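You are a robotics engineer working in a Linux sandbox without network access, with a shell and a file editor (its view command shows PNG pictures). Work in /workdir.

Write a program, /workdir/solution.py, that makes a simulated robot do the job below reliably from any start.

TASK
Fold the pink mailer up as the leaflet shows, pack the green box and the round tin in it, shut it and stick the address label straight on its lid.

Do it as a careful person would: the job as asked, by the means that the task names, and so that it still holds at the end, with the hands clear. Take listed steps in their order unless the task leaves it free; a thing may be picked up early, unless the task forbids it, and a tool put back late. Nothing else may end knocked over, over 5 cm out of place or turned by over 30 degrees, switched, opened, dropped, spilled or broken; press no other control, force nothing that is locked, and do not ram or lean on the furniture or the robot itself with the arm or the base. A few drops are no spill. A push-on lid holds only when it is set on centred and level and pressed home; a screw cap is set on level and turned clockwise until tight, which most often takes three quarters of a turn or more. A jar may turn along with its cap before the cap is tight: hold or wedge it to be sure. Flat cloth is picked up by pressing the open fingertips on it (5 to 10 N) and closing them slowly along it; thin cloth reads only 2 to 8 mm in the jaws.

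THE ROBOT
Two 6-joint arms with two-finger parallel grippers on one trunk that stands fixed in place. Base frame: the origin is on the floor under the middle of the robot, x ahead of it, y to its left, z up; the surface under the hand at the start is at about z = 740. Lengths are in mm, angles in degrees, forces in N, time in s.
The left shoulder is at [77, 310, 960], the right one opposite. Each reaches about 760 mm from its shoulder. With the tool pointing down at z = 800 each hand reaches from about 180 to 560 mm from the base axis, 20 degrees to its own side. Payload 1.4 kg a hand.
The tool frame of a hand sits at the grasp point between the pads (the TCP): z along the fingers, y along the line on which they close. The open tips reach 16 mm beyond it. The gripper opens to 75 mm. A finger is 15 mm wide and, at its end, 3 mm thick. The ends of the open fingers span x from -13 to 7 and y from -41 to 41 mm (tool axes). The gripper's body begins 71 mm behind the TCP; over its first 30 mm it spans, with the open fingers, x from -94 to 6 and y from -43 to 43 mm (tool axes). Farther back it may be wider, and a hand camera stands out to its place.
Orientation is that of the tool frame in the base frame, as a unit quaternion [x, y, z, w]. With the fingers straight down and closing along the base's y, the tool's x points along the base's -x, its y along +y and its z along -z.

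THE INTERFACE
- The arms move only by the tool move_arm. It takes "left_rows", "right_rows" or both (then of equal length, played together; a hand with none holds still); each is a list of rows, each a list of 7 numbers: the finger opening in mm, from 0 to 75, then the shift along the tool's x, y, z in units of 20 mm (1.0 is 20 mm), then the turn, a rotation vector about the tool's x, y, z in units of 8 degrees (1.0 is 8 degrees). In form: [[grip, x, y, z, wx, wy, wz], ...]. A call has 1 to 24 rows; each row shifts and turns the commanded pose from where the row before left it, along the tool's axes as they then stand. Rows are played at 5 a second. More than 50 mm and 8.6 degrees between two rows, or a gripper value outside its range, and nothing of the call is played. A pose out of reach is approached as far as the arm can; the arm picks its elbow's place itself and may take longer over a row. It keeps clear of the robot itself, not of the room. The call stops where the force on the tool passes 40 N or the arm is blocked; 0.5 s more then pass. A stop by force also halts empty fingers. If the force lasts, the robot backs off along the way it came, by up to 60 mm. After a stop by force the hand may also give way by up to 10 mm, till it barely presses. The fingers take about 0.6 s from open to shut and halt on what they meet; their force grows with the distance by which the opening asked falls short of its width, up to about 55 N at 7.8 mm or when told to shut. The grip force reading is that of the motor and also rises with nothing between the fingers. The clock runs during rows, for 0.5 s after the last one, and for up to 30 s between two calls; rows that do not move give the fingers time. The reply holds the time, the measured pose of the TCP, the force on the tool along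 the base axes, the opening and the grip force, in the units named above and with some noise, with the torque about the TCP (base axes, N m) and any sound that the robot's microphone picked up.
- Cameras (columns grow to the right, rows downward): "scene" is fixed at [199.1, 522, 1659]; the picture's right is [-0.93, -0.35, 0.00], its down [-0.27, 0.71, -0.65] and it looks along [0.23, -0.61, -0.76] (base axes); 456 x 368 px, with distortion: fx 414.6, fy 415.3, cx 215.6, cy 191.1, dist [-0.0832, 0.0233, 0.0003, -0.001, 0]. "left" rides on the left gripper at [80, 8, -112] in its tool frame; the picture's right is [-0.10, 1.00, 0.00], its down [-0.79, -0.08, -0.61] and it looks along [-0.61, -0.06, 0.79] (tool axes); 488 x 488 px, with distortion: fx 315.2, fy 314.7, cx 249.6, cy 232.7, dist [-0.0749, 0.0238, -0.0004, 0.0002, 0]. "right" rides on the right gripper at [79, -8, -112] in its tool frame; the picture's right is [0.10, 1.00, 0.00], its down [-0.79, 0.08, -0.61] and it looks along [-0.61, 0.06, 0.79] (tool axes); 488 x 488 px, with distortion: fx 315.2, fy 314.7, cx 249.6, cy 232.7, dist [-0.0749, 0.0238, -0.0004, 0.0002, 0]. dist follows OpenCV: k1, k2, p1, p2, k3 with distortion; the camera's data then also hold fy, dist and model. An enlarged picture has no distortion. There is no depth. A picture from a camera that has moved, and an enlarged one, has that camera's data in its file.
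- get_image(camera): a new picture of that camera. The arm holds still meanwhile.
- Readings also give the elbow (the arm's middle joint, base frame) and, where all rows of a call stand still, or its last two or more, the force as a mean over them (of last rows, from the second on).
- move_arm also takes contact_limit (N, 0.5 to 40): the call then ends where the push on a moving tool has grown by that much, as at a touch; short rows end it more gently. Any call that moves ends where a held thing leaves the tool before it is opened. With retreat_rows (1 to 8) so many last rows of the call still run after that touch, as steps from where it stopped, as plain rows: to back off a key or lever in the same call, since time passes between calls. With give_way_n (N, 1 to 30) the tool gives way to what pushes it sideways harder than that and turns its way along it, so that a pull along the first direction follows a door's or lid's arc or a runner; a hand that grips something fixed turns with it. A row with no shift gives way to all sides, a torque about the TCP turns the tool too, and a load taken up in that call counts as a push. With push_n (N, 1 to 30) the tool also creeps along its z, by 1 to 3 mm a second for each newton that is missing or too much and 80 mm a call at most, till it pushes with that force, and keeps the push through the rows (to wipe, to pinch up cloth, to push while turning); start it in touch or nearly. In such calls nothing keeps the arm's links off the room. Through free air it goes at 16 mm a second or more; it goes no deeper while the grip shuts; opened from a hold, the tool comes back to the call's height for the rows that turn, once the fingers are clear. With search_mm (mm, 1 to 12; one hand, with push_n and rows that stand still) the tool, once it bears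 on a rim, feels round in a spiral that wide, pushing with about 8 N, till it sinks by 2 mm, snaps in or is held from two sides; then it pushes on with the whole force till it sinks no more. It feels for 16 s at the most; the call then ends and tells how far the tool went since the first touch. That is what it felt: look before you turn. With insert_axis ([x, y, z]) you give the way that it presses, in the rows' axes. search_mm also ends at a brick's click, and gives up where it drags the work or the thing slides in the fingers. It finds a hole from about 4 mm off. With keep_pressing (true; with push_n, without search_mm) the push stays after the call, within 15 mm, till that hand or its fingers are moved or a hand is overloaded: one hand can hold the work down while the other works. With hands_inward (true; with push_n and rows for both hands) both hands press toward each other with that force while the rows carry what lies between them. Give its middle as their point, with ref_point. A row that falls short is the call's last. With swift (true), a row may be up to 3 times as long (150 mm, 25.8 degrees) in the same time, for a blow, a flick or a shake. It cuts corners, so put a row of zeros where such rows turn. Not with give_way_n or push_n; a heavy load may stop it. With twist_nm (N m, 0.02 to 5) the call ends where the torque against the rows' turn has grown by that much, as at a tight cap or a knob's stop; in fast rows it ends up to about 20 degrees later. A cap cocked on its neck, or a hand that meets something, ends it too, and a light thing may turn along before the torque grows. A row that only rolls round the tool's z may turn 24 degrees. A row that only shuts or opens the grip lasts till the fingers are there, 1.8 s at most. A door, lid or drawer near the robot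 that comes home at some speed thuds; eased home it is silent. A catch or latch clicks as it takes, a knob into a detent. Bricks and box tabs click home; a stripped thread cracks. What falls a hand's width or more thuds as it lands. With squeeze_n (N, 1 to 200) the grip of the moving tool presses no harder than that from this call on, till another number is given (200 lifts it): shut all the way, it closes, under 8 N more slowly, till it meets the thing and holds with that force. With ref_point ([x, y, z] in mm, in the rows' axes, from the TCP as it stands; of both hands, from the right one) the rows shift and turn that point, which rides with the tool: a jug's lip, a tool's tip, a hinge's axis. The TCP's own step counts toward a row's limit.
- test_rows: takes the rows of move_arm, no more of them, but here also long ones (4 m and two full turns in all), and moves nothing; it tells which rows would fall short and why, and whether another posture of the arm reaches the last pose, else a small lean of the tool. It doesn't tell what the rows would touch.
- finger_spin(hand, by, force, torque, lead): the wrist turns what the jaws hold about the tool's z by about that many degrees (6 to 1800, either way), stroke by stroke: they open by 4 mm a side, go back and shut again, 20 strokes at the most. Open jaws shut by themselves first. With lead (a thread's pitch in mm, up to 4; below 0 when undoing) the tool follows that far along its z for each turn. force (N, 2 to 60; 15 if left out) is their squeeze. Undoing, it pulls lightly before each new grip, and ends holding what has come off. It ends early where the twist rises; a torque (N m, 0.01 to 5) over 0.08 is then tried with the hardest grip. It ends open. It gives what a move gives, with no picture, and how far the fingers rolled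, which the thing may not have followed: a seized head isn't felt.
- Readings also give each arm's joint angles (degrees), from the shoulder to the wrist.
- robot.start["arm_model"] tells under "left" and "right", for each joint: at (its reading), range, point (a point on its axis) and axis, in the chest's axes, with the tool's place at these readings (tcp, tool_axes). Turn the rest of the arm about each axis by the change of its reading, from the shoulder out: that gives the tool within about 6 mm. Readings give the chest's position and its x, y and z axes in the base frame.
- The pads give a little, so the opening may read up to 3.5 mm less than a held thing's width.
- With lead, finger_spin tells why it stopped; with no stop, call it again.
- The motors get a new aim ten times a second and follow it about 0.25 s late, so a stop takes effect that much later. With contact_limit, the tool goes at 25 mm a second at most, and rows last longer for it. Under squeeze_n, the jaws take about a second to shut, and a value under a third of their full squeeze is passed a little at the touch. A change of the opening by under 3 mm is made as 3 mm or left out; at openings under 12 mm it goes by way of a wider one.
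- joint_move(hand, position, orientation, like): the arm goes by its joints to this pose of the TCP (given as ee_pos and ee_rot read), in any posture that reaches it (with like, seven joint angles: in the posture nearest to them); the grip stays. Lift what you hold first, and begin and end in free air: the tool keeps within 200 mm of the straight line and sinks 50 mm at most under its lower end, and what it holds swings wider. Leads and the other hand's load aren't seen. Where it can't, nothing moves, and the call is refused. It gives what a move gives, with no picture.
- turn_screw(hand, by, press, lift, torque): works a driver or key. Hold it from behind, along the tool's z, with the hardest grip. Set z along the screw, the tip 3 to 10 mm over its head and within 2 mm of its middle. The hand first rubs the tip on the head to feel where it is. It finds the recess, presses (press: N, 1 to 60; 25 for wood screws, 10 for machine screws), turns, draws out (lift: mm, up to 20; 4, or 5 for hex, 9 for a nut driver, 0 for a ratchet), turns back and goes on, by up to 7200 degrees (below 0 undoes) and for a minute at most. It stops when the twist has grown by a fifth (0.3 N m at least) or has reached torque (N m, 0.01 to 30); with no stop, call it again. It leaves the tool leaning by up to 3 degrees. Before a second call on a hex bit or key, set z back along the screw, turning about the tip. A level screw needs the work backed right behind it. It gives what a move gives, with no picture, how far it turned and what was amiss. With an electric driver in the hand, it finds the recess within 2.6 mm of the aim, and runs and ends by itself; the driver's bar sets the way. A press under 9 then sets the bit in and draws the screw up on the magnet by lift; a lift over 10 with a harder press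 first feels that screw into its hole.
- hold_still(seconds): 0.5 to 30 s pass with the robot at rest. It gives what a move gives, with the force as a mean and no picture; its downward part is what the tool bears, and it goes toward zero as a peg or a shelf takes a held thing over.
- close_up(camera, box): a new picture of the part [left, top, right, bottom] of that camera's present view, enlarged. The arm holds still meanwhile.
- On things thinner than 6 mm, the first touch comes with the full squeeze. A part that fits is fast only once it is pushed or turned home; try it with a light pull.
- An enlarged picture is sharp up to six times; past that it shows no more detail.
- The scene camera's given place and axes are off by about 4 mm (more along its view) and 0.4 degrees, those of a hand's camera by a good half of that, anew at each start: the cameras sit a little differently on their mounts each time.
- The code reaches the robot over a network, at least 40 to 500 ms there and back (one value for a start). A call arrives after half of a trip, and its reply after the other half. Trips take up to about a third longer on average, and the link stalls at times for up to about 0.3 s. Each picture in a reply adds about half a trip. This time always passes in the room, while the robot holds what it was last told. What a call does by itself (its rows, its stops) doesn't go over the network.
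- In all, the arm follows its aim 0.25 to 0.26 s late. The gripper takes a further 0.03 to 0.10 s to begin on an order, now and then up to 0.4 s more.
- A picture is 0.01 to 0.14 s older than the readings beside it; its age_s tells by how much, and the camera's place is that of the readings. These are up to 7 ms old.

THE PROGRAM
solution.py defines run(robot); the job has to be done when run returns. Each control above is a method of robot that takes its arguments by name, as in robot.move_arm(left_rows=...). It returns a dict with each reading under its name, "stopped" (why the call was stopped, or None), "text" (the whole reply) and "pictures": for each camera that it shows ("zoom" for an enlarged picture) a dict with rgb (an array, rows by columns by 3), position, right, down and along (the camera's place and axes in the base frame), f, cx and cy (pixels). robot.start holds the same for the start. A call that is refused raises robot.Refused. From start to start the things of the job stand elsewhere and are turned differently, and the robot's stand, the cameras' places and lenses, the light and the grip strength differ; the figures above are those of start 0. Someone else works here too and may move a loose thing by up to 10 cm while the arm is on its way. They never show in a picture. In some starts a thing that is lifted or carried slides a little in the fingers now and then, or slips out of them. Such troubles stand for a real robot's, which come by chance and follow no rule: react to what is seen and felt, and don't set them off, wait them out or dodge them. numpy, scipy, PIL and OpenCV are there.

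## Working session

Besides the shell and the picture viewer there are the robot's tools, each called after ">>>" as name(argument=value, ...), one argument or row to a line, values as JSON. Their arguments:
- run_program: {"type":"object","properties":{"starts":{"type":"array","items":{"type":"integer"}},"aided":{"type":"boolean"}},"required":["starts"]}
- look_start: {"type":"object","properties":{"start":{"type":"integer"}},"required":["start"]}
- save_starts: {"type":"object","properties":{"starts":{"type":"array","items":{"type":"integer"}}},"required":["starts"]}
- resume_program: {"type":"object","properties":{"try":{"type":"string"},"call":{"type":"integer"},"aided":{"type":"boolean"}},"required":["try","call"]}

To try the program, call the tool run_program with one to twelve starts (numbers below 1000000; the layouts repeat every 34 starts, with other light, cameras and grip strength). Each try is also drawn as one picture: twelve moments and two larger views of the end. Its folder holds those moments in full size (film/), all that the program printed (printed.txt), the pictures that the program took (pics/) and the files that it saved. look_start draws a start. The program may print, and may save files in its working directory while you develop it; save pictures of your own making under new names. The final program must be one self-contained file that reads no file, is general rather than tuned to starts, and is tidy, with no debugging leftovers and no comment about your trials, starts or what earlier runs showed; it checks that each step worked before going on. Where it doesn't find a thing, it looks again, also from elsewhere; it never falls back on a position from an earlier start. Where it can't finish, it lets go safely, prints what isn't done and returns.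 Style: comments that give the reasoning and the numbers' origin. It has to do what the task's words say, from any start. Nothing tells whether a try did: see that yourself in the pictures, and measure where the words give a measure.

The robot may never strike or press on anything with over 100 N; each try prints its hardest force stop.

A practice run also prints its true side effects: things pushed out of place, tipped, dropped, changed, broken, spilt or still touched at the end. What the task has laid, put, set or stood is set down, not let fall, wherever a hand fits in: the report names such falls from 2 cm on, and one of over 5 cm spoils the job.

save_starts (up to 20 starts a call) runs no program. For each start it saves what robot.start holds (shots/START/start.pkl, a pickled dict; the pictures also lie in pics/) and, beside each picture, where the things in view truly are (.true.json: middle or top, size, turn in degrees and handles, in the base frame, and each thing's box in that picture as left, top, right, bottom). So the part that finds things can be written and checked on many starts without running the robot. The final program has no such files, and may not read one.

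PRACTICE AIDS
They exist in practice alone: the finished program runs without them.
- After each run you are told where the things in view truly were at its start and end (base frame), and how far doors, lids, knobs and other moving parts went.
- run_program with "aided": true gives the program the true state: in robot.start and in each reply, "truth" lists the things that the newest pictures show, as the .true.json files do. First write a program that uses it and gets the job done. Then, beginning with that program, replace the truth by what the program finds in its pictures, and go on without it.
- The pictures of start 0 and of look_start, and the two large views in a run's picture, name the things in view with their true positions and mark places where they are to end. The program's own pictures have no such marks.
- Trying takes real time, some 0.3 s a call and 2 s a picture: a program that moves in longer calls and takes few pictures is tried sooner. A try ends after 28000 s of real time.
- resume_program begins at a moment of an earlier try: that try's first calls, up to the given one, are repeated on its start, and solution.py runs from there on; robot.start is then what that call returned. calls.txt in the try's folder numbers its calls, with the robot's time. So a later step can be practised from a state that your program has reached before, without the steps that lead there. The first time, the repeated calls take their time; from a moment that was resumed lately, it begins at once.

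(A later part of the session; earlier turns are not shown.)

```bash
cd /workdir; cat src/a_core.py src/b_shape.py src/c_model.py
```

```text
import re
from contextlib import suppress

import cv2
import numpy as np
from scipy.ndimage import distance_transform_edt, map_coordinates
from scipy.optimize import least_squares
from scipy.spatial import cKDTree
from scipy.spatial.transform import Rotation

SIDES = ("left", "right")
SIGN = {"left": 1, "right": -1}
OTHER = {"left": "right", "right": "left"}
UP = np.array([0.0, 0.0, 1.0])
TABLE = 740.0
TIP = 16.0  # the fingertips reach this far beyond the TCP


class Failed(Exception):
    """A step that cannot be finished; the text says why."""


# ---------------------------------------------------------------------------- geometry
# All of it works on single values and on stacks of them. Angles are in degrees.

def vec(*x):
    return np.array(x, float)


def norm(v):
    return np.linalg.norm(v, axis=-1)


def unit(v):
    return v / np.maximum(norm(v), 1e-9)[..., None]


def cross(a, b):
    a, b = np.asarray(a, float), np.asarray(b, float)
    return a[..., [1, 2, 0]] * b[..., [2, 0, 1]] - a[..., [2, 0, 1]] * b[..., [1, 2, 0]]


def apply(R, v):
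    return (R @ np.asarray(v, float)[..., None])[..., 0]


def inverse(R):
    return np.swapaxes(R, -1, -2)


def sind(a):
    return np.sin(np.radians(a))


def cosd(a):
    return np.cos(np.radians(a))


def atand(y, x):
    return np.degrees(np.arctan2(y, x))


def wrap(a, period=360):
    return (a + period / 2) % period - period / 2


def turn(rotvec):
    """Rotation matrix of a rotation vector."""
    w = np.radians(np.asarray(rotvec, float))
    a = norm(w)[..., None, None] / np.pi
    K = cross(np.eye(3), w[..., None, :])
    return np.eye(3) + np.sinc(a) * K + 0.5 * np.sinc(a / 2) ** 2 * (K @ K)


def turn_of(R):
    return Rotation.from_matrix(R).as_rotvec(degrees=True)


def rx(a):
    return turn(np.multiply.outer(a, [1, 0, 0]))


def ry(a):
    return turn(np.multiply.outer(a, [0, 1, 0]))


def rz(a):
    return turn(np.multiply.outer(a, UP))


def held(az, pitch=0.0, lean=0.0):
    """A hand's orientation: fingers down with the camera's side facing the bearing az, then its top
    tipped by pitch towards that side, and the whole leant by lean towards az + 90."""
    return rz(az) @ rx(-lean) @ ry(pitch) @ np.diag([1.0, -1.0, -1.0])


def grid(*axes):
    return np.stack(np.meshgrid(*axes, indexing="ij"), -1).reshape(-1, len(axes)).astype(float)


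# ---------------------------------------------------------------------------- the arms

class Arm:
    """One arm's kinematics: as the motors read it, and as it truly stands."""

    USED = [0, 1, 3, 4, 5, 6]  # the third of the seven listed joints does not move
    # The errors that calibration finds, with the spread expected of each: joint zeros (degrees),
    # sag (degrees per N m of gravity), play towards the side that gravity pulls to (degrees),
    # the mount's tilt and shift, and the camera's turn and shift on the gripper.
    SPREAD = np.r_[[1.5] * 3, [3.5] * 3, 0.01, 0.06, 0.1, 0.15, 0.15, 0.01, [0.03] * 3, [0.1] * 3,
                   0.4, 0.5, 0.1, [10.0] * 3, [0.25] * 3, [2.0] * 3]
    USUAL = np.r_[[0.0] * 6, 0.0, 0.03, 0.05, 0.25, 0.2, 0.0, [0.0] * 3, [0.1] * 3,
                  0.0, -0.7, 0.0, [0.0] * 9]
    STIFFNESS = vec(80, 80, 80, 10, 10, 10)  # N m per radian, from the joints' lag under a push

    def __init__(self, start, side):
        model, chest = start["arm_model"][side], np.array(start["chest position"], float)
        self.at = np.array(model["at"])[self.USED]
        self.range = np.array(model["range"])[self.USED]
        self.points = np.array(model["point"])[self.USED] + chest
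        self.axes = unit(np.array(model["axis"])[self.USED])
        self.tcp = np.array(model["tcp"]) + chest
        self.tool = Rotation.from_matrix(np.array(model["tool_axes"]).T).as_matrix()
        self.errors = self.USUAL.copy()
        # With the upper arm upright and the rest pointing ahead, the links' sizes can be read off.
        p, R, P, A = self.chain(vec(0, 0, 90, 0, 90, 0))
        wrist = vec(P[4, 0], P[4, 1], P[5, 2])
        self.wrist = R.T @ (wrist - p)
        self.shoulder = P[1, 0] - P[0, 0], P[1, 2]
        self.links = norm(P[2] - P[1]), norm(P[3] - P[2]), wrist[0] - P[3, 0]
        self.bend = atand(P[3, 2] - P[2, 2], P[3, 0] - P[2, 0])
        self.sense = np.sign([A[0, 2], A[4, 2], A[5, 0]])

    def chain(self, q):
        """TCP, tool axes, and each joint's point and axis at the joint readings q."""
        steps = turn(self.axes * (q - self.at)[..., None])
        R, t, points, axes = np.eye(3), np.zeros(q.shape[:-1] + (3,)), [], []
        for k, (point, axis) in enumerate(zip(self.points, self.axes)):
            points.append(R @ point + t)
            R = R @ steps[..., k, :, :]
            axes.append(R @ axis)
            t = points[-1] - R @ point
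        return R @ self.tcp + t, R @ self.tool, np.stack(points, -2), np.stack(axes, -2)

    def real(self, q, errors=None):
        """Like chain, with the calibrated errors. The links' masses are rough; calibration scales them."""
        e = self.errors if errors is None else errors
        p, R, P, A = self.chain(q)
        middles = np.concatenate([(P[..., :4, :] + P[..., 1:5, :]) / 2, P[..., 5:, :],
                                  (p + R @ vec(-38, 0, -100))[..., None, :]], -2)
        borne = np.triu(np.ones((6, 6))) * 9.81e-3 * vec(0, 1.3, 1.0, 0.45, 0.4, 0.7)
        load = (A * cross(borne @ middles - P * borne.sum(1)[:, None], -UP)).sum(-1)
        p, R, P, A = self.chain(q + e[:6] + e[6:12] * load + e[12:18] * np.tanh(load / 0.05))
        Q = turn(e[18:21])
        t = self.points[0] + e[21:24] - Q @ self.points[0]
        return p @ Q.T + t, Q @ R, P @ Q.T + t, A @ Q.T

    def camera(self, q, mount, errors=None):
        """The true place and axes of the hand's camera, from its given ones in the tool's axes."""
        e = self.errors if errors is None else errors
        p, R = self.real(q, e)[:2]
        return p + apply(R, mount[0] + e[27:30]), R @ turn(e[24:27]) @ mount[1]

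    def ideal(self, p, R):
        """Joint angles of the faultless arm, elbow up. A pose too far off gets an elbow angle below 0."""
        upper, fore, hand = self.links
        wrist = p + R @ self.wrist - self.points[0] * [1, 1, 0]
        bearing = atand(wrist[..., 1], wrist[..., 0])
        L = rz(-bearing) @ R
        pitch, yaw = atand(L[..., 0, 2], L[..., 2, 2]) % 360, np.degrees(np.arcsin(L[..., 1, 2].clip(-1, 1)))
        x = apply(rz(-yaw) @ ry(90 - pitch), L[..., 0])
        out = norm(wrist[..., :2]) - hand * sind(pitch) - self.shoulder[0]
        up = wrist[..., 2] - hand * cosd(pitch) - self.shoulder[1]
        cosine = (out ** 2 + up ** 2 - upper ** 2 - fore ** 2) / (2 * upper * fore)
        elbow = np.degrees(np.arccos(cosine.clip(-1, 1)))
        lift = atand(out, up) - atand(fore * sind(elbow), upper + fore * cosd(elbow))
        elbow = elbow + self.bend
        return np.stack([self.sense[0] * bearing, lift, np.where(cosine < 1, elbow, -100 * cosine),
                         wrap(pitch - lift - elbow), 90 + self.sense[1] * yaw,
                         self.sense[2] * atand(x[..., 1], -x[..., 2])], -1)

    def solve(self, tip, R, rounds=4):
        """Joint readings at which the fingertips truly have this pose."""
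        q = wanted = self.ideal(tip - TIP * R[..., 2], R)
        for _ in range(rounds):
            q = q + wrap(wanted - self.ideal(*self.real(q)[:2])).clip(-12, 12)
        return np.where(wanted[..., 2:3] < 0, wanted, q)

    def lead(self, q, push, twist=(0, 0, 0)):
        """The joints are springs: for a force at the fingertips the command must run ahead this far."""
        p, R, P, A = self.chain(q)
        torque = apply(cross(A, (p + TIP * R[..., 2])[..., None, :] - P), push) + apply(A, twist)
        return np.degrees(torque / 1000 / self.STIFFNESS)

    def margin(self, q):
        """Degrees left to the nearest joint stop; a nearly straight elbow counts as one."""
        stops = np.minimum(q - self.range[:, 0], self.range[:, 1] - q).min(-1)
        return np.minimum(stops, (q[..., 2] - self.bend - 12) / 2)


def hand_spheres(opening):
    """The gripper as spheres (x, y, z, radius) in tool axes, from its given size and its outline."""
    out = []
    for z, back, thick in ((12, -7, 3), (4, -14, 4), (-6, -23, 5.5), (-18, -33, 8), (-30, -44, 12),
                           (-43, -58, 17), (-57, -90, 23)):
        r = max(thick / 2, 2.5)
        for x in np.linspace(6 - r, back + r, int((6 - back) / max(1.6 * r, 9)) + 1):
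            out += [(x, s * (opening + thick) / 2, z, r) for s in (-1, 1)]
    out += [(x, y, -77, 11) for x in np.linspace(-84, -4, 5) for y in np.linspace(-33, 33, 4)]
    out += [(-44, 0, z, 30) for z in (-105, -130, -155, -180)] + [(-84, 0, -97, 15)]
    out += [(x, 0, -122, 7) for x in (0, 15, 30, 45, 60)] + [(88, 0, -120, 17)]
    return np.array(out, float)


SHUT, SPREADING = hand_spheres(0), hand_spheres(1) - hand_spheres(0)


def hand_at(p, R, opening):
    spheres = SHUT + np.multiply.outer(opening, SPREADING)
    centres = spheres[..., :3] @ inverse(R) + p[..., None, :]
    return np.concatenate([centres, np.broadcast_to(SHUT[:, 3:], centres.shape[:-1] + (1,))], -1)


def links_at(p, R, P, A):
    """Spheres of the wrist's motors, the forearm, the elbow and the upper arm, from what Arm.chain gives."""
    elbow, knuckle, axis = P[..., 2, :], P[..., 3, :], A[..., 3, :]
    wrist = p + R @ vec(-44, 0, -167)
    out, ridge = unit(P[..., 4, :] - wrist), unit(cross(knuckle - elbow, axis))
    spheres = [(wrist + out * d, 34) for d in (50, 68)] + [(knuckle + axis * d, 34) for d in (-12, 12)]
    spheres += [((wrist + out * 55) * (1 - f) + (knuckle + out * 25) * f, 26) for f in (0.5, 0.9)]
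    spheres += [((elbow + ridge * 45) * (1 - f) + knuckle * f, 36) for f in np.linspace(0.1, 0.85, 6)]
    spheres += [(elbow * (1 - f) + P[..., 1, :] * f, 48) for f in np.linspace(-0.15, 1, 6)]
    return np.stack([np.concatenate([c, np.full(c.shape[:-1] + (1,), r)], -1) for c, r in spheres], -2)


def arm_at(chain, opening):
    return np.concatenate([hand_at(chain[0], chain[1], opening), links_at(*chain)], -2)


def sphere_gap(a, b):
    squares = (a[..., :3] ** 2).sum(-1)[..., None] + (b[..., :3] ** 2).sum(-1)[..., None, :] - 2 * a[..., :3] @ inverse(b[..., :3])
    return (np.sqrt(squares.clip(0)) - a[..., :, None, 3] - b[..., None, :, 3]).min((-1, -2))


def corner_gap(beyond, spheres):
    """Least gap of spheres whose middles lie so far beyond each face of a square-edged body."""
    return (norm(np.maximum(beyond, 0)) + np.minimum(beyond.max(-1), 0) - spheres[..., 3]).min(-1)


def body_gap(spheres):
    """An arm's gap to where the robot refuses to go, as test_rows reports it: the stand (x < 155 and
    z < 852), the post on its axis, and 10 mm round the arm's own shoulder."""
    return np.min([corner_gap(spheres[..., :-2, [0, 2]] - [155, 852], spheres[..., :-2, :]),
                   (norm(spheres[..., :2]) - spheres[..., 3]).min(-1),
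                   sphere_gap(spheres[..., :-14, :], spheres[..., -3:, :]) - 10], 0)


class Block:
    """A level box: its middle, the bearing of its first side, and its size."""

    def __init__(self, centre, yaw, size):
        self.centre, self.yaw, self.size = np.array(centre, float), yaw, np.array(size, float)

    def at(self, *offset):
        return self.centre + rz(self.yaw) @ offset

    def gap(self, spheres):
        return corner_gap(np.abs((spheres[..., :3] - self.centre) @ rz(self.yaw)) - self.size / 2, spheres)


# ---------------------------------------------------------------------------- the mailer
# Its own axes: u runs towards the lid, v to the left, z up, from the table under the base's middle.

CARD = 2.8  # thickness of the board


class Panel:
    """A convex piece of the flat blank, hinged to its parent along a line through `hinge`."""

    def __init__(self, parent, hinge, out, outline):
        self.parent, self.hinge, self.out = parent, vec(*hinge, CARD / 2), vec(*out, 0)
        self.axis = cross(self.out, UP)
        corners = np.c_[outline, np.full(len(outline), CARD / 2)]
        if cross(corners, np.roll(corners, -1, 0))[:, 2].sum() < 0:
            corners = corners[::-1]
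        sides = np.roll(corners, -1, 0) - corners
        self.corners, self.normals = corners, unit(cross(sides, UP))
        self.offsets = (corners * self.normals).sum(1)
        steps = [(k, (np.arange(n) + 0.5) / n) for k, n in enumerate(np.round(norm(sides) / 6).astype(int)) if n]
        self.rim = np.vstack([corners[k] + np.outer(f, sides[k]) for k, f in steps])
        self.rim_normals = np.vstack([np.tile(self.normals[k], (len(f), 1)) for k, f in steps])
        face = grid(np.arange(-108, 270, 18), np.arange(-207, 210, 18), [CARD / 2])
        self.face = face[self.beside(face) < -2]

    def beside(self, points):
        """How far points of the flat blank lie outside this panel."""
        return (points @ self.normals.T - self.offsets).max(-1)


def blank():
    """The panels, measured on pictures of the flat blank."""
    def both(half):
        return half + [(u, -v) for u, v in half[::-1]]

    rounding = [(250 + 18.5 * cosd(a), 54 + 18.5 * sind(a)) for a in np.linspace(90, 0, 5)]
    panels = {
        "base": Panel(None, (0, 0), (1, 0), both([(-54, 88.3), (54, 88.3)])),
        "front": Panel("base", (-54, 0), (-1, 0), both([(-111.5, 85.3), (-54, 85.3)])),
        "back": Panel("base", (54, 0), (1, 0), both([(54, 85.3), (111.8, 85.3)])),
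        "lid": Panel("back", (112, 0), (1, 0), both([(112, 77.5), (216, 77.5)])),
        "tuck": Panel("lid", (216, 0), (1, 0), both([(216, 72.5)] + rounding)),
    }
    ear = [(57, 85.3), (57, 131), (61, 135), (94.5, 135), (108.5, 110.3), (110.3, 85.3)]
    wing = [(114, 77.5), (119, 92), (126, 102), (136, 110.5), (159, 126), (193, 126), (209, 77.5)]
    for side, s in SIGN.items():
        for name, parent, crease, outline in (
                ("front ear", "front", 85, [(-u, v) for u, v in ear]),
                ("back ear", "back", 85, ear),
                ("wing", "lid", 77, wing),
                ("outer", "base", 88.3, [(-55.5, 88.3), (-55.5, 146.3), (55.5, 146.3), (55.5, 88.3)]),
                ("top", side + " outer", 146.3, [(-51.2, 146.3), (-51, 153.1), (51, 153.1), (51.2, 146.3)]),
                ("inner", side + " top", 153.1, [(-51, 153.1), (-48.4, 209.4), (48.4, 209.4), (51, 153.1)])):
            panels[f"{side} {name}"] = Panel(parent, (0, s * crease), (0, s), [(u, s * v) for u, v in outline])
    for name, panel in panels.items():
        # A rim point is on a cut edge unless the panel's parent or child goes on from there.
        kin = [p for n, p in panels.items() if n == panel.parent or p.parent == name]
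        panel.cut = np.min([p.beside(panel.rim + panel.rim_normals) for p in kin], 0) > 0
        panel.line = [name] + (panels[panel.parent].line if panel.parent else [])
    return panels


PANELS = blank()


class Mailer:
    """Where the mailer's base lies, and how far each crease is folded (degrees from flat)."""

    def __init__(self, origin, R, folds=None):
        self.origin, self.R = np.array(origin, float), R
        self.folds = {name: 0.0 for name in PANELS} | (folds or {})
        self.yaw = atand(R[1, 0], R[0, 0])
        # For each panel (R, t), which take a point of the flat blank to where it now is.
        self.frames = {}
        creases = turn([panel.axis * self.folds[name] for name, panel in PANELS.items()])
        for (name, panel), crease in zip(PANELS.items(), creases):
            Q, t = self.frames.get(panel.parent, (R, self.origin))
            self.frames[name] = Q @ crease, t + (Q - Q @ crease) @ panel.hinge

    def folded(self, folds):
        return Mailer(self.origin, self.R, self.folds | folds)

    def placed(self, x, y, yaw):
        return Mailer((x, y, TABLE), rz(yaw), self.folds)

    @property
    def place(self):
        return vec(*self.origin[:2], self.yaw)

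    def at(self, *point):
        return self.origin + self.R @ point

    def points(self, kind):
        """All the panels' rim or face points."""
        return np.vstack([getattr(PANELS[name], kind) @ R.T + t for name, (R, t) in self.frames.items()])

    def gap(self, spheres):
        gaps = []
        for name, (R, t) in self.frames.items():
            p = (spheres[..., :3] - t) @ R
            gaps.append(np.hypot(np.maximum(PANELS[name].beside(p), 0), p[..., 2] - CARD / 2) - spheres[..., 3])
        return np.min(gaps, 0).min(-1) - CARD / 2

    def hits(self, eye, points):
        """For each panel and point: how far before the point the ray from the eye meets the panel
        (below 0: behind the point; NaN: it misses)."""
        out = []
        for name, (R, t) in self.frames.items():
            start, way = (eye - t) @ R, (points - eye) @ R
            share = (CARD / 2 + np.sign(start[2]) * CARD / 2 - start[2]) / (way[:, 2] + 1e-9)
            inside = (PANELS[name].beside(start + share[:, None] * way) < 0) & (share > 0)
            out.append(np.where(inside, (1 - share) * norm(way), np.nan))
        return np.array(out)

    def edges(self, eye):
        """Where pink ends, seen from the eye: along the silhouette, and on both sides of a cut edge,
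        whose flutes are cream. Gives points, ways out of the pink, and each one's panel number."""
        rim, out, face, cut, owner = (np.concatenate(part) for part in zip(*[
            (p.rim @ R.T + t, p.rim_normals @ R.T, np.tile(R[:, 2], (len(p.rim), 1)), p.cut, np.full(len(p.rim), k))
            for k, (p, (R, t)) in enumerate(zip(PANELS.values(), self.frames.values()))]))
        sight = unit(eye - rim)
        facing = (face * sight).sum(1)
        near = rim + face * np.sign(facing)[:, None] * CARD / 2
        far = 2 * rim - near
        across = unit(cross(cross(face, out), sight))
        across *= np.sign((across * out).sum(1))[:, None]
        others = np.arange(len(PANELS))[:, None] != owner
        shown = ~((self.hits(eye, near) > 2) & others).any(0) & (np.abs(facing) > 0.2)
        cream = cut & ((out * sight).sum(1) > 0.45)
        beyond = np.where(others, self.hits(eye, np.where(cream[:, None], far, near) + 2.5 * across), np.nan)
        backed, covered = np.isfinite(beyond).any(0), (beyond > -2.5).any(0)
        first, second = shown & (cream | ~backed) & ~covered, shown & cream & backed & ~covered
        return (np.vstack([near[first], far[second]]), np.vstack([across[first], -across[second]]),
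                np.r_[owner[first], owner[second]])
```

```bash
cd /workdir; cat src/d_see.py src/e_hands.py src/f_calibrate.py
```

```text
# ---------------------------------------------------------------------------- seeing

def sample(image, pixels, outside=0.0):
    return map_coordinates(image, np.moveaxis(pixels[..., ::-1], -1, 0), order=1, cval=outside)


def pick(mask, pixels):
    """The mask's values at the nearest pixels; 0 outside the picture."""
    k = (pixels + 1.5).clip(0, np.array(mask.shape[::-1]) + 1).astype(int)
    return np.pad(mask, 1)[k[..., 1], k[..., 0]]


class View:
    """A picture, the place of its camera, and the robot's spheres that may hide things in it."""

    def __init__(self, picture, robot):
        self.rgb = np.asarray(picture["rgb"])
        self.eye = np.array(picture["position"], float)
        self.R = Rotation.from_matrix(np.array([picture[k] for k in ("right", "down", "along")]).T).as_matrix()
        self.focal = vec(picture["f"], picture.get("fy", picture["f"]))
        self.middle = vec(picture["cx"], picture["cy"])
        self.dist = np.array(picture.get("dist", np.zeros(5)), float)
        self.robot = robot
        # Red plus blue over green tells the board from the table, the wall and white paper
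        # in any light: it reads 0.19 to 0.35 of red plus green on the board and under 0.06 on those.
        # In an overexposed picture red cannot pass 255, which leaves less of the difference.
        r, g, b = cv2.split(cv2.GaussianBlur(self.rgb.astype(np.float32), (0, 0), 0.7))
        self.tint = r + b - 2 * g
        room = 0.62 * np.maximum(255 - g, 9)
        self.pink = (self.tint > np.minimum(0.115 * (r + g), room)) & (r - g > np.minimum(18, room)) & (b > 0.8 * g)
        # The gripper, the stand and the feeder are nearly black, and may hide the board's edge.
        dark = cv2.erode((np.maximum(r, g) < 85).astype(np.uint8), np.ones((5, 5)))
        self.dark = cv2.dilate(dark, np.ones((13, 13))) > 0
        self.border = None

    def project(self, points):
        d = (points - self.eye) @ self.R
        xy = (d[..., :2] / np.maximum(d[..., 2:], 1e-3)).clip(-1.5, 1.5)
        k1, k2, p1, p2, _ = self.dist
        r2 = (xy ** 2).sum(-1, keepdims=True)
        xy = xy * (1 + k1 * r2 + k2 * r2 ** 2 + 2 * (xy @ [p2, p1])[..., None]) + r2 * [p2, p1]
        return xy * self.focal + self.middle

    def onto(self, pixels, z):
        """The points at height z that these pixels show."""
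        xy = cv2.undistortPoints(((pixels - self.middle) / self.focal).reshape(-1, 1, 2), np.eye(3), self.dist)
        rays = np.c_[xy[:, 0], np.ones(len(xy))] @ self.R.T
        return self.eye + rays * (z - self.eye[2]) / np.minimum(rays[:, 2:], -1e-3)

    def within(self, pixels):
        return ((pixels > 3) & (pixels < np.array(self.rgb.shape[1::-1]) - 4)).all(-1)

    def sees(self, points, margin=5):
        """Which points are in the picture, and not behind the robot or within margin of its outline."""
        rays, centres = points - self.eye, self.robot[:, :3] - self.eye
        along = unit(rays) @ centres.T
        near = (centres ** 2).sum(1) - along ** 2 < (self.robot[:, 3] + margin * np.minimum(along / 200, 1)) ** 2
        pixels = self.project(points)
        return self.within(pixels) & ~pick(self.dark, pixels) & ~(near & (along > 25) & (along < norm(rays)[:, None] + 5)).any(1)

    def contour(self):
        """The border of the pink, to a part of a pixel: points and ways out of it."""
        if self.border is None:
            mask = self.pink.astype(np.uint8)
            pixels = np.argwhere((mask > cv2.erode(mask, cv2.getStructuringElement(cv2.MORPH_CROSS, (3, 3)))) & ~self.dark)[:, ::-1]
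            soft = cv2.GaussianBlur(mask.astype(np.float32), (0, 0), 1.3)
            ways = -unit(np.stack([cv2.Sobel(soft, -1, *d)[pixels[:, 1], pixels[:, 0]] for d in ((1, 0), (0, 1))], -1))
            steps = np.arange(-2.5, 3.6, 0.5)
            profile = sample(self.tint, pixels[:, None] + steps[:, None] * ways[:, None])
            fall = profile[:, :-2] - profile[:, 2:]
            weight = np.maximum(fall - 0.5 * fall.max(1, keepdims=True), 1e-6)
            points = pixels + (weight @ steps[1:-1] / weight.sum(1))[:, None] * ways
            self.border = np.vstack([points, [-1e3, -1e3]]), np.vstack([ways, [1, 0]])
        return self.border


def search(views, mailer, places):
    """Of these places (x, y, yaw), the one where the most of the mailer falls on pink."""
    local = (mailer.points("face") - mailer.origin) @ mailer.R
    points = local @ inverse(rz(places[:, 2])) + np.c_[places[:, :2], np.full(len(places), mailer.origin[2])][:, None]
    score = np.zeros(len(places))
    for view in views:
        # A miss counts double, unless the robot may be in the way there.
        value = np.where(view.pink, 1, -2).astype(np.int8)
        hidden = view.dark.astype(np.uint8)
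        for pixel, depth, radius in zip(view.project(view.robot[:, :3]), (view.robot[:, :3] - view.eye) @ view.R[:, 2], view.robot[:, 3]):
            if depth > 25:
                cv2.circle(hidden, pixel.astype(int).tolist(), int(view.focal[0] * (radius + 4) / depth), 1, -1)
        score += pick(np.where((hidden > 0) & ~view.pink, 0, value), view.project(points)).sum(1)
    return mailer.placed(*places[score.argmax()])


def around(place, reach, step, swing, turn_step):
    shifts = np.arange(-reach, reach + 0.1, step)
    return place + grid(shifts, shifts, np.arange(-swing, swing + 0.1, turn_step))


def fit(views, guess, loose=None, free=(8, 8, 0.3, 0.1, 0.1, 4), gates=(12, 9, 6, 4, 3, 2, 1.5)):
    """Moves the model until its edges lie on those in the pictures. `free` is how far the guess may
    be off (shift, then turn, along x, y, z), `loose` the same for named creases; edges are matched
    within the gates (mm). The result has `support`, the share of its visible edges that was found,
    `found`, their number, and `doubt`, the covariance of the pose and those creases."""
    loose = loose or {}
    prior = 1 / np.r_[free, list(loose.values())] ** 2
    moves = np.array([[name in panel.line for name in loose] for panel in PANELS.values()]).reshape(len(PANELS), -1)
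    x, mailer = np.zeros(len(prior)), guess
    for gate in gates:
        normal, pull, misses = np.diag(prior), -prior * x, []
        for view in views:
            points, ways, owner = mailer.edges(view.eye)
            keep = view.sees(points)
            points, ways, owner = points[keep], ways[keep], owner[keep]
            pixels = view.project(points)
            step = view.project(points + ways) - pixels
            scale, (border, border_ways) = norm(step), view.contour()
            # Nearest in place and direction: a quarter turn counts like twice the gate.
            weight = 1.4 * gate * (np.median(scale) if len(scale) else 1)
            far, nearest = cKDTree(np.c_[border, weight * border_ways]).query(np.c_[pixels, weight * unit(step)])
            slope = np.stack([((view.project(points + d) - pixels) * border_ways[nearest]).sum(1) for d in np.eye(3)], -1)
            slope = np.maximum((slope * ways).sum(1), 0.3 * scale)
            miss = ((border[nearest] - pixels) * border_ways[nearest]).sum(1) / slope
            miss = np.where(far < 1.6 * gate * scale + 1.5, miss, 99)
            columns = [ways, np.radians(cross(points - mailer.origin, ways))]
            for k, name in enumerate(loose):
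                R, t = mailer.frames[name]
                lever = cross(points - R @ PANELS[name].hinge - t, ways) @ (R @ PANELS[name].axis)
                columns.append(np.radians(lever * moves[owner, k])[:, None])
            J = np.hstack(columns)
            trust = np.maximum(1 - (miss / (1.6 * gate)) ** 2, 0) ** 2 / (0.7 + gate / 4) ** 2
            normal, pull = normal + (J.T * trust) @ J, pull + J.T @ (trust * miss)
            misses.append(miss)
        x = x + np.linalg.solve(normal, pull)
        mailer = Mailer(guess.origin + x[:3], turn(x[3:6]) @ guess.R,
                        guess.folds | {name: guess.folds[name] + d for name, d in zip(loose, x[6:])})
    misses = np.abs(np.concatenate(misses))
    mailer.found = (misses < 1.6).sum()
    mailer.support, mailer.doubt = mailer.found / max(len(misses), 1), np.linalg.inv(normal)
    return mailer


# ---------------------------------------------------------------------------- moving

class At:
    """A point of a hand's way: the middle between the fingertips, the tool's axes, the opening, and
    the force (N) and torque (N mm) that the fingertips are to exert there."""

    def __init__(self, tip, R, grip, push=(0, 0, 0), twist=(0, 0, 0)):
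        self.tip, self.R, self.grip = np.array(tip, float), R, grip
        self.push, self.twist = np.array(push, float), np.array(twist, float)

    def but(self, **changes):
        return At(**vars(self) | changes)

    def off(self, *shift, out=0.0, grip=None):
        """Without force, shifted, and drawn back along the fingers by `out`."""
        return At(self.tip + (shift or 0) - out * self.R[:, 2], self.R, self.grip if grip is None else grip)

    def into(self, side, origin, yaw):
        """A point of a left hand's way in a thing's own axes, as this hand's in the base frame."""
        mirror = np.diag([1, SIGN[side], 1])
        M = rz(yaw) @ mirror
        return At(origin + M @ self.tip, M @ self.R @ mirror, self.grip, M @ self.push, SIGN[side] * M @ self.twist)

    def towards(self, goal, share):
        a, b = vars(self), vars(goal)
        return At(R=self.R @ turn(share * turn_of(self.R.T @ goal.R)), **{k: a[k] + share * (b[k] - a[k]) for k in a if k != "R"})


def stack(way, name):
    return np.array([getattr(at, name) for at in way], float)


class Track:
    """One row for each way point, with the joint angles to command there."""

    def __init__(self, arm, way, rests=None):
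        rests = arm.solve(stack(way, "tip"), stack(way, "R")) if rests is None else rests
        self.way, self.aims = way, rests + arm.lead(rests, stack(way, "push"), stack(way, "twist"))


class Hands:
    """Moves both hands and takes their pictures, in true (calibrated) coordinates."""

    def __init__(self, robot):
        self.robot, self.reply, self.heard = robot, robot.start, ""
        self.arm = {side: Arm(robot.start, side) for side in SIDES}
        self.aim, self.goal = {}, {side: At(*self.pose(side), self.width(side)) for side in SIDES}
        self.anchor()

    def joints(self, side):
        return np.array(self.reply[side + "_joint angles"])[Arm.USED]

    def pose(self, side, q=None):
        p, R = self.arm[side].real(self.joints(side) if q is None else q)[:2]
        return p + TIP * R[:, 2], R

    def width(self, side):
        return float(self.reply[side + "_width"])

    def spheres(self, side):
        return arm_at(self.arm[side].real(self.joints(side)), self.width(side))

    def anchor(self):
        """Rows are steps from the last command, which is unknown at first and after a stop; a joint
        move to where each hand stands makes it known."""
        for side in SIDES:
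            q = self.aim[side] = self.joints(side)
            self.goal[side] = At(*self.pose(side), self.goal[side].grip)
            p, R = self.arm[side].chain(q)[:2]
            try:
                self.reply = self.robot.joint_move(hand=side, position=p.tolist(), like=np.insert(q, 2, 0).tolist(),
                                                   orientation=Rotation.from_matrix(R).as_quat().tolist())
            except self.robot.Refused:
                pass  # after a stop the command is the measured pose in any case

    def track(self, side, way, speed):
        """Straight lines through the way points. A newton moves the command by up to 7 mm, so a
        change of force is spread over several rows too."""
        rows, here = [], self.goal[side]
        for goal in way:
            n = int(np.ceil(max(norm(goal.tip - here.tip) / (0.2 * speed), norm(turn_of(here.R.T @ goal.R)) / 7,
                                norm(goal.push - here.push) / 2.5, 1) - 1e-3))
            rows += [here.towards(goal, (k + 1) / n) for k in range(n)]
            here = goal
        return Track(self.arm[side], rows)

    def play(self, tracks, **options):
        """Plays tracks for one hand or both together. Gives the number of rows that are left when
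        the robot stops early, and why it did."""
        length = max(len(track.way) for track in tracks.values())
        for first in range(0, length, 24):
            rows, numbers = {}, {}
            for side, track in tracks.items():
                k = numbers[side] = np.arange(first, min(first + 24, length)).clip(0, len(track.way) - 1)
                p, R = self.arm[side].chain(np.vstack([self.aim[side], track.aims[k]]))[:2]
                back = inverse(R[:-1])
                rows[side + "_rows"] = np.c_[stack(track.way, "grip")[k].clip(0, 75), apply(back, np.diff(p, axis=0)) / 20,
                                             turn_of(back @ R[1:]) / 8]
            steps = np.vstack(list(rows.values()))
            if norm(steps[:, 1:4]).max() > 2.45 or norm(steps[:, 4:]).max() > 1.06:
                options = options | {"swift": True}
            try:
                self.reply = self.robot.move_arm(**{name: r.tolist() for name, r in rows.items()}, **options)
            except self.robot.Refused as why:
                return length - first, str(why)
            self.heard += "".join(re.findall(r"heard:.*", self.reply["text"]))
            for side, k in numbers.items():
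                self.aim[side], self.goal[side] = tracks[side].aims[k[-1]], tracks[side].way[k[-1]]
            stop = re.search(r"(?:stopped in|out of reach).*?row (\d+).*", self.reply["text"])
            if stop or self.reply["stopped"]:
                why = stop[0] if stop else self.reply["stopped"]
                self.anchor()
                return length - first - (int(stop[1]) - 1 if stop else 0), why
        return 0, None

    def wait(self, seconds):
        self.reply = self.robot.hold_still(seconds=seconds)

    def view(self, camera):
        """A new picture; a hand's camera gets its calibrated place."""
        view = View(self.robot.get_image(camera=camera)["pictures"][camera], np.vstack([self.spheres(side) for side in SIDES]))
        if camera in SIDES:
            view.side, view.joints = camera, self.joints(camera)
            p, R = self.arm[camera].chain(view.joints)[:2]
            view.mount = R.T @ (view.eye - p), R.T @ view.R
            view.eye, view.R = self.arm[camera].camera(view.joints, view.mount)
        return view


def calibrate(arms, sights, place):
    """Finds the arms' errors and the blank's place (x, y, yaw) with which all sights agree. A sight
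    is a hand's view with the flat blank fitted to it. Gives the place and each sight's misfit."""
    usual, spread, n = np.tile(Arm.USUAL, 2), np.tile(Arm.SPREAD, 2), len(Arm.USUAL)
    # Besides the fit's own doubt, the joints repeat to about 0.4 mm and 0.1 degrees.
    weights = np.array([np.linalg.cholesky(np.linalg.inv(blank.doubt + np.diag([0.16] * 3 + [0.01] * 3))).T for _, blank in sights])
    seen = np.array([(blank.origin - view.eye) @ view.R for view, blank in sights])
    turned = np.array([view.R.T @ blank.R for view, blank in sights])
    joints, *mounts = (np.array(part) for part in zip(*[(view.joints, *view.mount) for view, _ in sights]))
    own = [np.array([view.side == side for view, _ in sights]) for side in SIDES]

    def misfits(x):
        eye, R = np.zeros((len(sights), 3)), np.zeros((len(sights), 3, 3))
        for side, k, errors in zip(SIDES, own, np.split(usual + spread * x[3:], 2)):
            eye[k], R[k] = arms[side].camera(joints[k], [part[k] for part in mounts], errors)
        return apply(weights, np.c_[eye + apply(R, seen) - [*x[:2], TABLE], turn_of(R @ turned @ rz(-x[2]))])

    x = np.r_[place, (np.r_[arms["left"].errors, arms["right"].errors] - usual) / spread]
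    trust = np.ones((len(sights), 1))
    for _ in range(3):  # a sight that disagrees with the rest loses its weight
        x = least_squares(lambda x: np.r_[(trust * misfits(x)).ravel(), x[3:]], x, method="lm", ftol=1e-3).x
        trust = 1 / np.hypot(1, norm(misfits(x)) / 5)[:, None]
    for side, errors in zip(SIDES, np.split(usual + spread * x[3:], 2)):
        arms[side].errors = errors
    return x[:3], norm(misfits(x))
```

```bash
cd /workdir; cat src/g_bench.py src/h_ways.py
```

```text
# ---------------------------------------------------------------------------- the bench

def chroma(view):
    """The logarithms of red and of blue over green; shade and exposure leave them alone."""
    c = np.log(cv2.GaussianBlur(view.rgb.astype(np.float32), (0, 0), 0.7) + 1)
    return c[..., [0, 2]] - c[..., 1:2]


def table_colour(views):
    """The table's chroma in one camera, taken from a band round the flat blank."""
    bands = []
    for view in views:
        away = cv2.distanceTransform((~view.pink).astype(np.uint8), cv2.DIST_L2, 3)
        bands.append(chroma(view)[(away > 6) & (away < 14) & ~view.dark & (view.rgb.max(-1) < 250)])
    return np.median(np.vstack(bands), 0)


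def colour_masks(view, table):
    """Against the table's chroma, white and grey read (0.10, -0.09) and the green box (-0.3, -0.19)."""
    red, blue = np.moveaxis(chroma(view) - table, -1, 0)
    light = cv2.GaussianBlur(view.rgb[..., 1], (0, 0), 0.7).astype(float)
    bare = (np.hypot(red, blue) < 0.065) & (light > 85)
    level = np.median(light[bare]) if bare.sum() > 2000 else 1.05 * np.median(light[view.pink | (light > 120)])
    pale = (red - blue > 0.085) & (red > 0) & (red < 0.25)
    # Blur gives the dark box's outermost pixel the colour of its brighter surroundings.
    green = cv2.dilate(((red + blue < -0.2) & (blue < -0.03) & (light > 12)).astype(np.uint8), np.ones((3, 3)))
    return {"bare": bare & (light > 0.6 * level), "dark": light < 0.7 * level, "green box": green,
            "tin": pale & (light > 0.55 * level), "label": pale & (light > min(1.02 * level, 235))}


BOX_CORNERS = grid([-0.5, 0.5], [-0.5, 0.5], [-0.5, 0.5])
ROUND = np.c_[cosd(np.arange(0, 360, 15)), sind(np.arange(0, 360, 15))]
# Each thing's size, the height of its middle over the table, and the corners of what shows of it
# (the tin's side mirrors the table, so only its lid counts).
THINGS = {"green box": (vec(106, 41, 18), 9, BOX_CORNERS),
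          "tin": (vec(44, 44, 17), 8.5, np.c_[ROUND / 2, np.full(len(ROUND), 0.5)]),
          "label": (vec(80, 60, 0.3), 75.3, BOX_CORNERS)}


def spot(view, masks, name, floor=TABLE):
    """The patch of the thing's colour whose outline fits its shape best, as a Block; None if none fits
    to 2 mm. Outlines are compared by how far they reach in each of 24 directions."""
    size, height, corners = THINGS[name]
    mask = cv2.morphologyEx(masks[name].astype(np.uint8), cv2.MORPH_OPEN, cv2.getStructuringElement(cv2.MORPH_ELLIPSE, (5, 5)))
    found = []
    for patch in cv2.findContours(mask, cv2.RETR_LIST, cv2.CHAIN_APPROX_NONE)[0]:
        pixels = patch[:, 0].astype(float)
        if len(pixels) < 40 or not view.within(pixels).all():
            continue
        middle, sides, yaw = cv2.minAreaRect(view.onto(pixels, floor + height + size[2] / 2)[:, :2].astype(np.float32))
        if not 0.75 < max(sides) / size[0] < 1.8 or not 0.75 < min(sides) / size[1] < 1.8:
            continue
        reach, scale = (pixels @ ROUND.T).max(0) + 0.5, norm(view.eye - [*middle, floor]) / view.focal[0]

        def misses(x):
            return scale * ((view.project(corners * size @ rz(x[2]).T + [*x[:2], floor + height]) @ ROUND.T).max(0) - reach)

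        best = least_squares(misses, [*middle, yaw + 90 * (sides[0] < sides[1])], loss="soft_l1")
        block = Block((*best.x[:2], floor + height), wrap(best.x[2], 180), size)
        block.misfit, block.range = np.sqrt(np.mean(best.fun ** 2)), scale * view.focal[0]
        # Other white cards do not lie on a dark feeder.
        beside = view.project(block.centre + grid([10, 30, 50], [-42, 42], [0]) @ rz(block.yaw).T)
        if block.misfit < 2 and (name != "label" or pick(masks["dark"], beside).mean() > 0.6):
            found.append(block)
    return min(found, key=lambda block: block.misfit, default=None)


class Bench:
    """What stands round the mailer: heights over a grid of the table, and a few known blocks."""

    CELL, CORNER, SHAPE = 10.0, vec(60, -700, TABLE), (85, 141, 40)
    CELLS = CORNER + CELL * grid(range(SHAPE[0]), range(SHAPE[1]), [0])

    def __init__(self, heights, edge=0.0):
        self.heights, self.edge, self.blocks = heights.reshape(self.SHAPE[:2]), edge, {}
        solid = self.CELL * np.arange(self.SHAPE[2]) < self.heights[..., None]
        self.field = self.CELL * (distance_transform_edt(~solid) - distance_transform_edt(solid).clip(1) + 0.5)

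    def gap(self, spheres, skip=()):
        cells = np.moveaxis((spheres[..., :3] - self.CORNER) / self.CELL, -1, 0)
        gap = (map_coordinates(self.field, cells, order=1, mode="nearest") - spheres[..., 3]).min(-1)
        return np.min([gap] + [block.gap(spheres) for name, block in self.blocks.items() if name not in skip], 0)

    def note(self, name, block):
        self.blocks[name] = block
        if name == "label":  # it sticks out 25 mm from the top of its feeder
            self.blocks["feeder"] = Block(block.at(43, 0, -38), block.yaw, (118, 120, 75))


def survey(views, masks, blank, things):
    """The bench as these views show it: there is free air along every ray that ends on bare table."""
    levels = np.arange(0, 101, 10)
    voxels = Bench.CELLS[:, None] + np.outer(levels, UP)
    flat = np.c_[Bench.CELLS, np.zeros(len(Bench.CELLS))][:, None]
    free, under = np.zeros(voxels.shape[:2], bool), blank.gap(flat) < 8
    for view, mask in zip(views, masks):
        # Opening the mask drops small blue patches, as on the leaflet; closing it drops the thin leads.
        bare = cv2.morphologyEx(mask["bare"].astype(np.uint8), cv2.MORPH_OPEN, np.ones((9, 9))) > 0
        free |= pick(bare, view.project(voxels)) & (norm(voxels - view.eye) < 3 * (view.eye[2] - voxels[..., 2]))
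    clear = free[:, 0] | under
    for name, block in things.items():  # these have blocks of their own
        block = Block(block.at(43, 0, -75), block.yaw, (150, 150, 9)) if name == "label" else block
        clear |= block.gap(flat) < 25
    clear = clear.reshape(Bench.SHAPE[:2])
    x = Bench.CELLS[:, 0].reshape(clear.shape)
    edge = np.percentile(x[free[:, 0].reshape(clear.shape).argmax(0), 0][50:95], 20)
    clear |= x < edge + 40
    heights = np.where(free.any(1), levels[free.argmax(1)], 110).reshape(clear.shape)
    # What hides the table's far side is taken for an easel that leans back at 65 degrees.
    behind = x - np.maximum.accumulate(np.where(clear, x, 0), 0)
    heights = np.where(heights > 100, np.where(x > 450, np.maximum(110, 20 + 2.2 * behind), 110), heights)
    bench = Bench(np.where(clear, 0, heights), edge)
    for name, block in things.items():
        bench.note(name, block)
    return bench


# ---------------------------------------------------------------------------- the hands' ways
# All are given for the left hand in the mailer's axes; the right hand does the mirror image.
# A crease keeps only a little over half of the angle it was bent to, so each is bent well past
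# where it is to stay, and held there some seconds.

def along(angle):
    """The direction this far up from the u axis."""
    return vec(cosd(angle), 0, sind(angle))


def aside(angle):
    """The direction this far up from the v axis."""
    return vec(0, cosd(angle), sind(angle))


def touch(point, R, grip, finger, push=(0, 0, 0)):
    """One fingertip at the point: finger 1 is the rear or outer one, -1 the other."""
    arm = finger * grip / 2 * R[:, 1]
    return At(point - arm, R, grip, push, cross(arm, push))


BACK_CREASE, FRONT_CREASE, LID_CREASE = vec(54, 0, 1.4), vec(-54, 0, 1.4), vec(54, 0, 59.4)
WALL, LID = 58.0, 104.0  # height of the walls, length of the lid


def on_base(wall, press=0.0):
    """Holds the base down, clear of the other hand that raises this wall."""
    point, pitch, grip = ((-20, 65, -2), 30, 75) if wall == "back" else ((22, 58, -2), 42, 38)
    return At(point, held(90, pitch), grip, (0, 0, -press))


def pinch(wall, start):
    """Starts a crease in the flat blank. One fingertip presses the base, the other squeezes against
    the cut edge beyond the crease, and the hand leans over the first so that friction lifts the edge.
    Gives the hand's place with open jaws, the way out to the edge, the press, and the leaning way."""
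    edge, bearing, pitch, most = ((109.7, 97), 14.7, 3, 44) if wall == "back" else ((-111.5, 68), 180, 14, 32)
    hinge, out, axis = PANELS[wall].hinge, PANELS[wall].out, PANELS[wall].axis
    across = rz(bearing)[:, 0]

    def rim(angle):
        return hinge + turn(axis * angle) @ (vec(*edge, CARD / 2) - hinge)

    inner = vec(*rim(start)[:2], CARD) - 74.5 * across
    level = held(90 + wrap(bearing, 180), pitch)
    upright, above = turn(axis * -2) @ level, rim(start)[2] - 1.5
    middle, hold = inner + 37.5 * across - 4 * UP, -16 * UP - 3 * across
    way = []
    for angle in np.arange(start + 2, 135, 4.0):
        span = rim(angle) - inner
        tilt = atand(span[2], span @ out) - np.degrees(np.arcsin(above / np.hypot(span @ out, span[2])))
        if tilt > most:
            break
        Q = turn(axis * tilt)
        jaws = Q @ across * (span @ Q @ across) / 2
        lift = 2 * turn(axis * angle) @ UP
        way.append(At(inner + jaws - 2 * UP, Q @ upright, 30, hold, cross(-jaws, hold) + cross(span, lift)))
    return At(middle, turn(axis * -3) @ level, 75), across, At(middle, upright, 75, hold, cross(-25 * across, -16 * UP)), way


def behind_wing(start, back, force=1.5, gap=0.0):
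    """The rear finger behind the lid's wing, which a started back crease has lifted off the table.
    Drawn forward it raises lid and back wall; the lid lags and its own crease gives 22 degrees."""
    depth = min(144 * sind(start), 42)
    lid = back + np.interp(back - start, [0, 33, 100], [0, 22, 33])
    point = BACK_CREASE + WALL * along(back) + 86 * along(lid) + [gap, np.interp(back, [20, 50], [121, 100]), 0]
    depth = np.interp(back - start, [0, 5, 15, 40], [depth - 2, depth + 3, depth + 5, 32])
    return touch(point - depth * along(88), held(90, np.interp(back, [20, 50], [32, 45]), -2),
                 np.interp(back, [35, 65], [75, 45]), 1, (-force, 0, 0))


def on_lid(back, grip, lid=None, press=0.0, bend=0.0):
    """Astride the lid's middle, the back wall and the lid at these angles to the table; bend is the
    torque on the back crease (N mm)."""
    lid = back if lid is None else lid
    tip, push = BACK_CREASE + WALL * along(back) + 62 * along(lid) + [0, 62, 0], vec(0, 0, -press)
    return At(tip, held(90, 45, lid - 90), grip, push, cross(BACK_CREASE + [0, 20, 0] - tip, push) - [0, bend, 0])


def before_front(start, angle, force, gap=0.0):
    """The front finger's pad against the front wall's edge, and from 90 degrees on its tip on the wall."""
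    depth = np.interp(angle, [min(start, 39), 40, 90], [min(57.5 * sind(start) + 1, 24), 16, 15])
    lean = np.interp(angle, [30, 80, 135], [-12, 0, 10])
    R, face = held(90, 35, -lean), along(90 - angle)
    way, finger = along(-lean), along(90 - lean)
    point = FRONT_CREASE + [0, 35, 0] + 57.5 * along(180 - angle) - 1.4 * face - gap * way
    point -= depth * (finger if angle < 90 + lean else along(180 - angle))
    way = way + np.clip((face @ finger) / (face @ way), -0.8, 0.8) * finger  # friction carries the rest
    return touch(point, R, np.interp(angle, [40, 90], [50, 36]), -1, force * way / (way @ face))


def on_front(grip, press=0.0, angle=88):
    """Astride the upright front wall, near its top."""
    return At(FRONT_CREASE + [0, 45, 0] + 36 * along(180 - angle), held(90, 42, 90 - angle), grip, (0, 0, -press))


def behind_flap(flap, mailer, angle, force=0.0, gap=0.0):
    """The shut fingers behind an ear or the wing, 38 mm from its crease, to sweep it inward."""
    if flap == "wing":
        root, face, R = LID_CREASE + [0, 77, 55], along(180), held(90, 60)
    else:
        lean, back = np.interp(angle, [0, 70], [5, 0]), flap == "back ear"
        wall = mailer.folds["back"] if back else 180 - mailer.folds["front"]
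        root = (BACK_CREASE + 10 * along(wall) if back else FRONT_CREASE + 14 * along(wall)) + [0, 85, 0]
        face, R = along(wall + (90 if back else -90)), held(90, 46 if back else 32, lean)
    out, way = face * sind(angle) + aside(0) * cosd(angle), face * cosd(angle) - aside(0) * sind(angle)
    return At(root + 38 * out - (gap + np.interp(angle, [0, 45], [3.9, 6.4])) * way, R, 0, force * way * [1, 1, 0])


SIDE_CREASE = vec(0, 88.3, 1.4)


def outer_finger(v, z, lean, grip, push=(0, 0), u=-22, pitch=16, finger=1):
    """For the side wall the hand comes from the front and leans outward; push is inward and upward."""
    return touch(vec(u, v, z), held(180, pitch, -lean), grip, finger, (0, -push[0], push[1]))


def under_side(outer, reach, depth, lean, grip, force=0.0, **where):
    """The outer finger's pad under the side flap, `reach` from its crease, the tip `depth` further in."""
    point = SIDE_CREASE + reach * aside(outer) + 1.4 * aside(outer - 90) - depth * aside(max(outer, 90 - lean))
    return outer_finger(*point[1:], lean, grip, force * vec(sind(outer), cosd(outer)), **where)


def on_side(outer, top, grip, force=0.0, pitch=17):
    """Astride the side flap at the strip that becomes the wall's top."""
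    tip = SIDE_CREASE + WALL * aside(outer) + 2.5 * aside(outer + top) - [24, 0, 0]
    return At(tip, held(180, pitch, outer + top - 90), grip, force * aside(outer - 90))


# The outer finger stands the outer wall up while the inner one bends the flap over into the box;
# then the jaws close on both walls, and the inner wall's tabs go home in the base's slots.
ROLL_UP = [outer_finger(178, 120, 35, 10, finger=-1), outer_finger(180, 92, 42, 20, finger=-1),
           outer_finger(160, 66, 46, 40, finger=-1), outer_finger(153, 28, 46, 50),
           under_side(44, WALL, 15, 46, 50, 1), under_side(60, WALL, 12, 46, 50, 2),
           under_side(75, WALL, 11, 44, 50, 2.5, pitch=19), under_side(90, WALL, 10, 38, 48, 3, u=-16, pitch=21)]
ROLL_IN = [outer_finger(90, z, lean, grip, push, u=-16, pitch=21) for z, lean, grip, push in (
    (45, 20, 44, (2, -2)), (36, 8, 44, (1, -2)), (26, 0, 37, (0, -1.5)), (14, 0, 32, (0, 0)), (14, 0, 20, (0, 0)), (15, 0, 10, (0, 0)))]


def on_roll(z, grip, press=0.0):
    return At((-14, 85, z), held(180, 20), grip, (0, 0, -press))


def on_tuck(tuck, grip, press=0.0, share=0.0):
    """Astride the tuck flap of the upright lid. With share 1 the hand bends the tuck's crease with
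    250 N mm, and leans on the lid so that the lid's own crease stays as it is."""
    lid = 90 + 6 * share
    ridge = LID_CREASE + [0, 26, 0] + LID * along(lid)
    tip, push = ridge + 35 * along(lid + tuck), -press * along(lid) - share * along(lid + 90)
    return At(tip, held(90, 15, lid + tuck - 90), grip, push, cross(ridge - tip, push) - [0, 250 * share, 0])


def over_ridge(lid, tuck, lean, grip, on_tuck=0.0, on_lid=0.0, squeezed=0.0, reach=36):
    """The jaws over the ridge between lid and tuck, the front fingertip on the tuck. It gives both
    creases these torques (N mm), until the jaws' squeeze takes the tuck's over (squeezed = 1)."""
    bearing = 90 + lid + tuck
    point = LID_CREASE + [0, 26, 0] + LID * along(90 + lid) + reach * along(bearing) + 1.4 * along(bearing - 90)
    across = on_tuck / reach
    lengthwise = (on_lid - across * (reach + LID * cosd(tuck))) / (LID * sind(max(tuck, 20)))
    at = touch(point, held(90, 15, lean), grip, -1, (1 - squeezed) * (across * along(bearing + 90) + lengthwise * along(bearing)))
    return at.but(push=at.push - UP * squeezed * on_lid / max(54 - at.tip[0], 40))


def atop_lid(lid, lean, grip, force):
    """The rear fingertip on the lid, 72 mm from its crease."""
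    point = LID_CREASE + [0, 26, 0] + 72 * along(90 + lid) + 1.4 * along(lid)
    return touch(point, held(90, 15, lean), grip, 1, force * along(180 + lid))


# The tuck must point back at the lid by 115 degrees or so to pass inside the front wall.
SHUTTING = [[over_ridge(6, 50, 0, 60, 60, 110), over_ridge(12, 62, 0, 60, 150, 200), over_ridge(18, 76, 0, 60, 230, 230),
             over_ridge(25, 95, -2, 52, 250, 250)],
            [over_ridge(28, 112, -2, 42, 220, 250, 0.5, 32)] + [over_ridge(34, 118, 2, 34, 220, 230, 1, 32)] * 2,
            [over_ridge(lid, tuck, lean, 34, 250, 200, 1, 32) for lid, tuck, lean in ((48, 118, 16), (60, 118, 28), (71, 116, 36))],
            [atop_lid(72, 25, 48, 3.5), atop_lid(74, 5, 60, 4), atop_lid(80, -4, 60, 4)], [atop_lid(90, -6, 60, 7)]]


def at_label(depth, z, grip, lean=60):
    """In the label's axes: the fingertips this far in from its near edge, the hand laid back."""
    return At((depth - 40, 0, z), held(90, 0, lean), grip)
```

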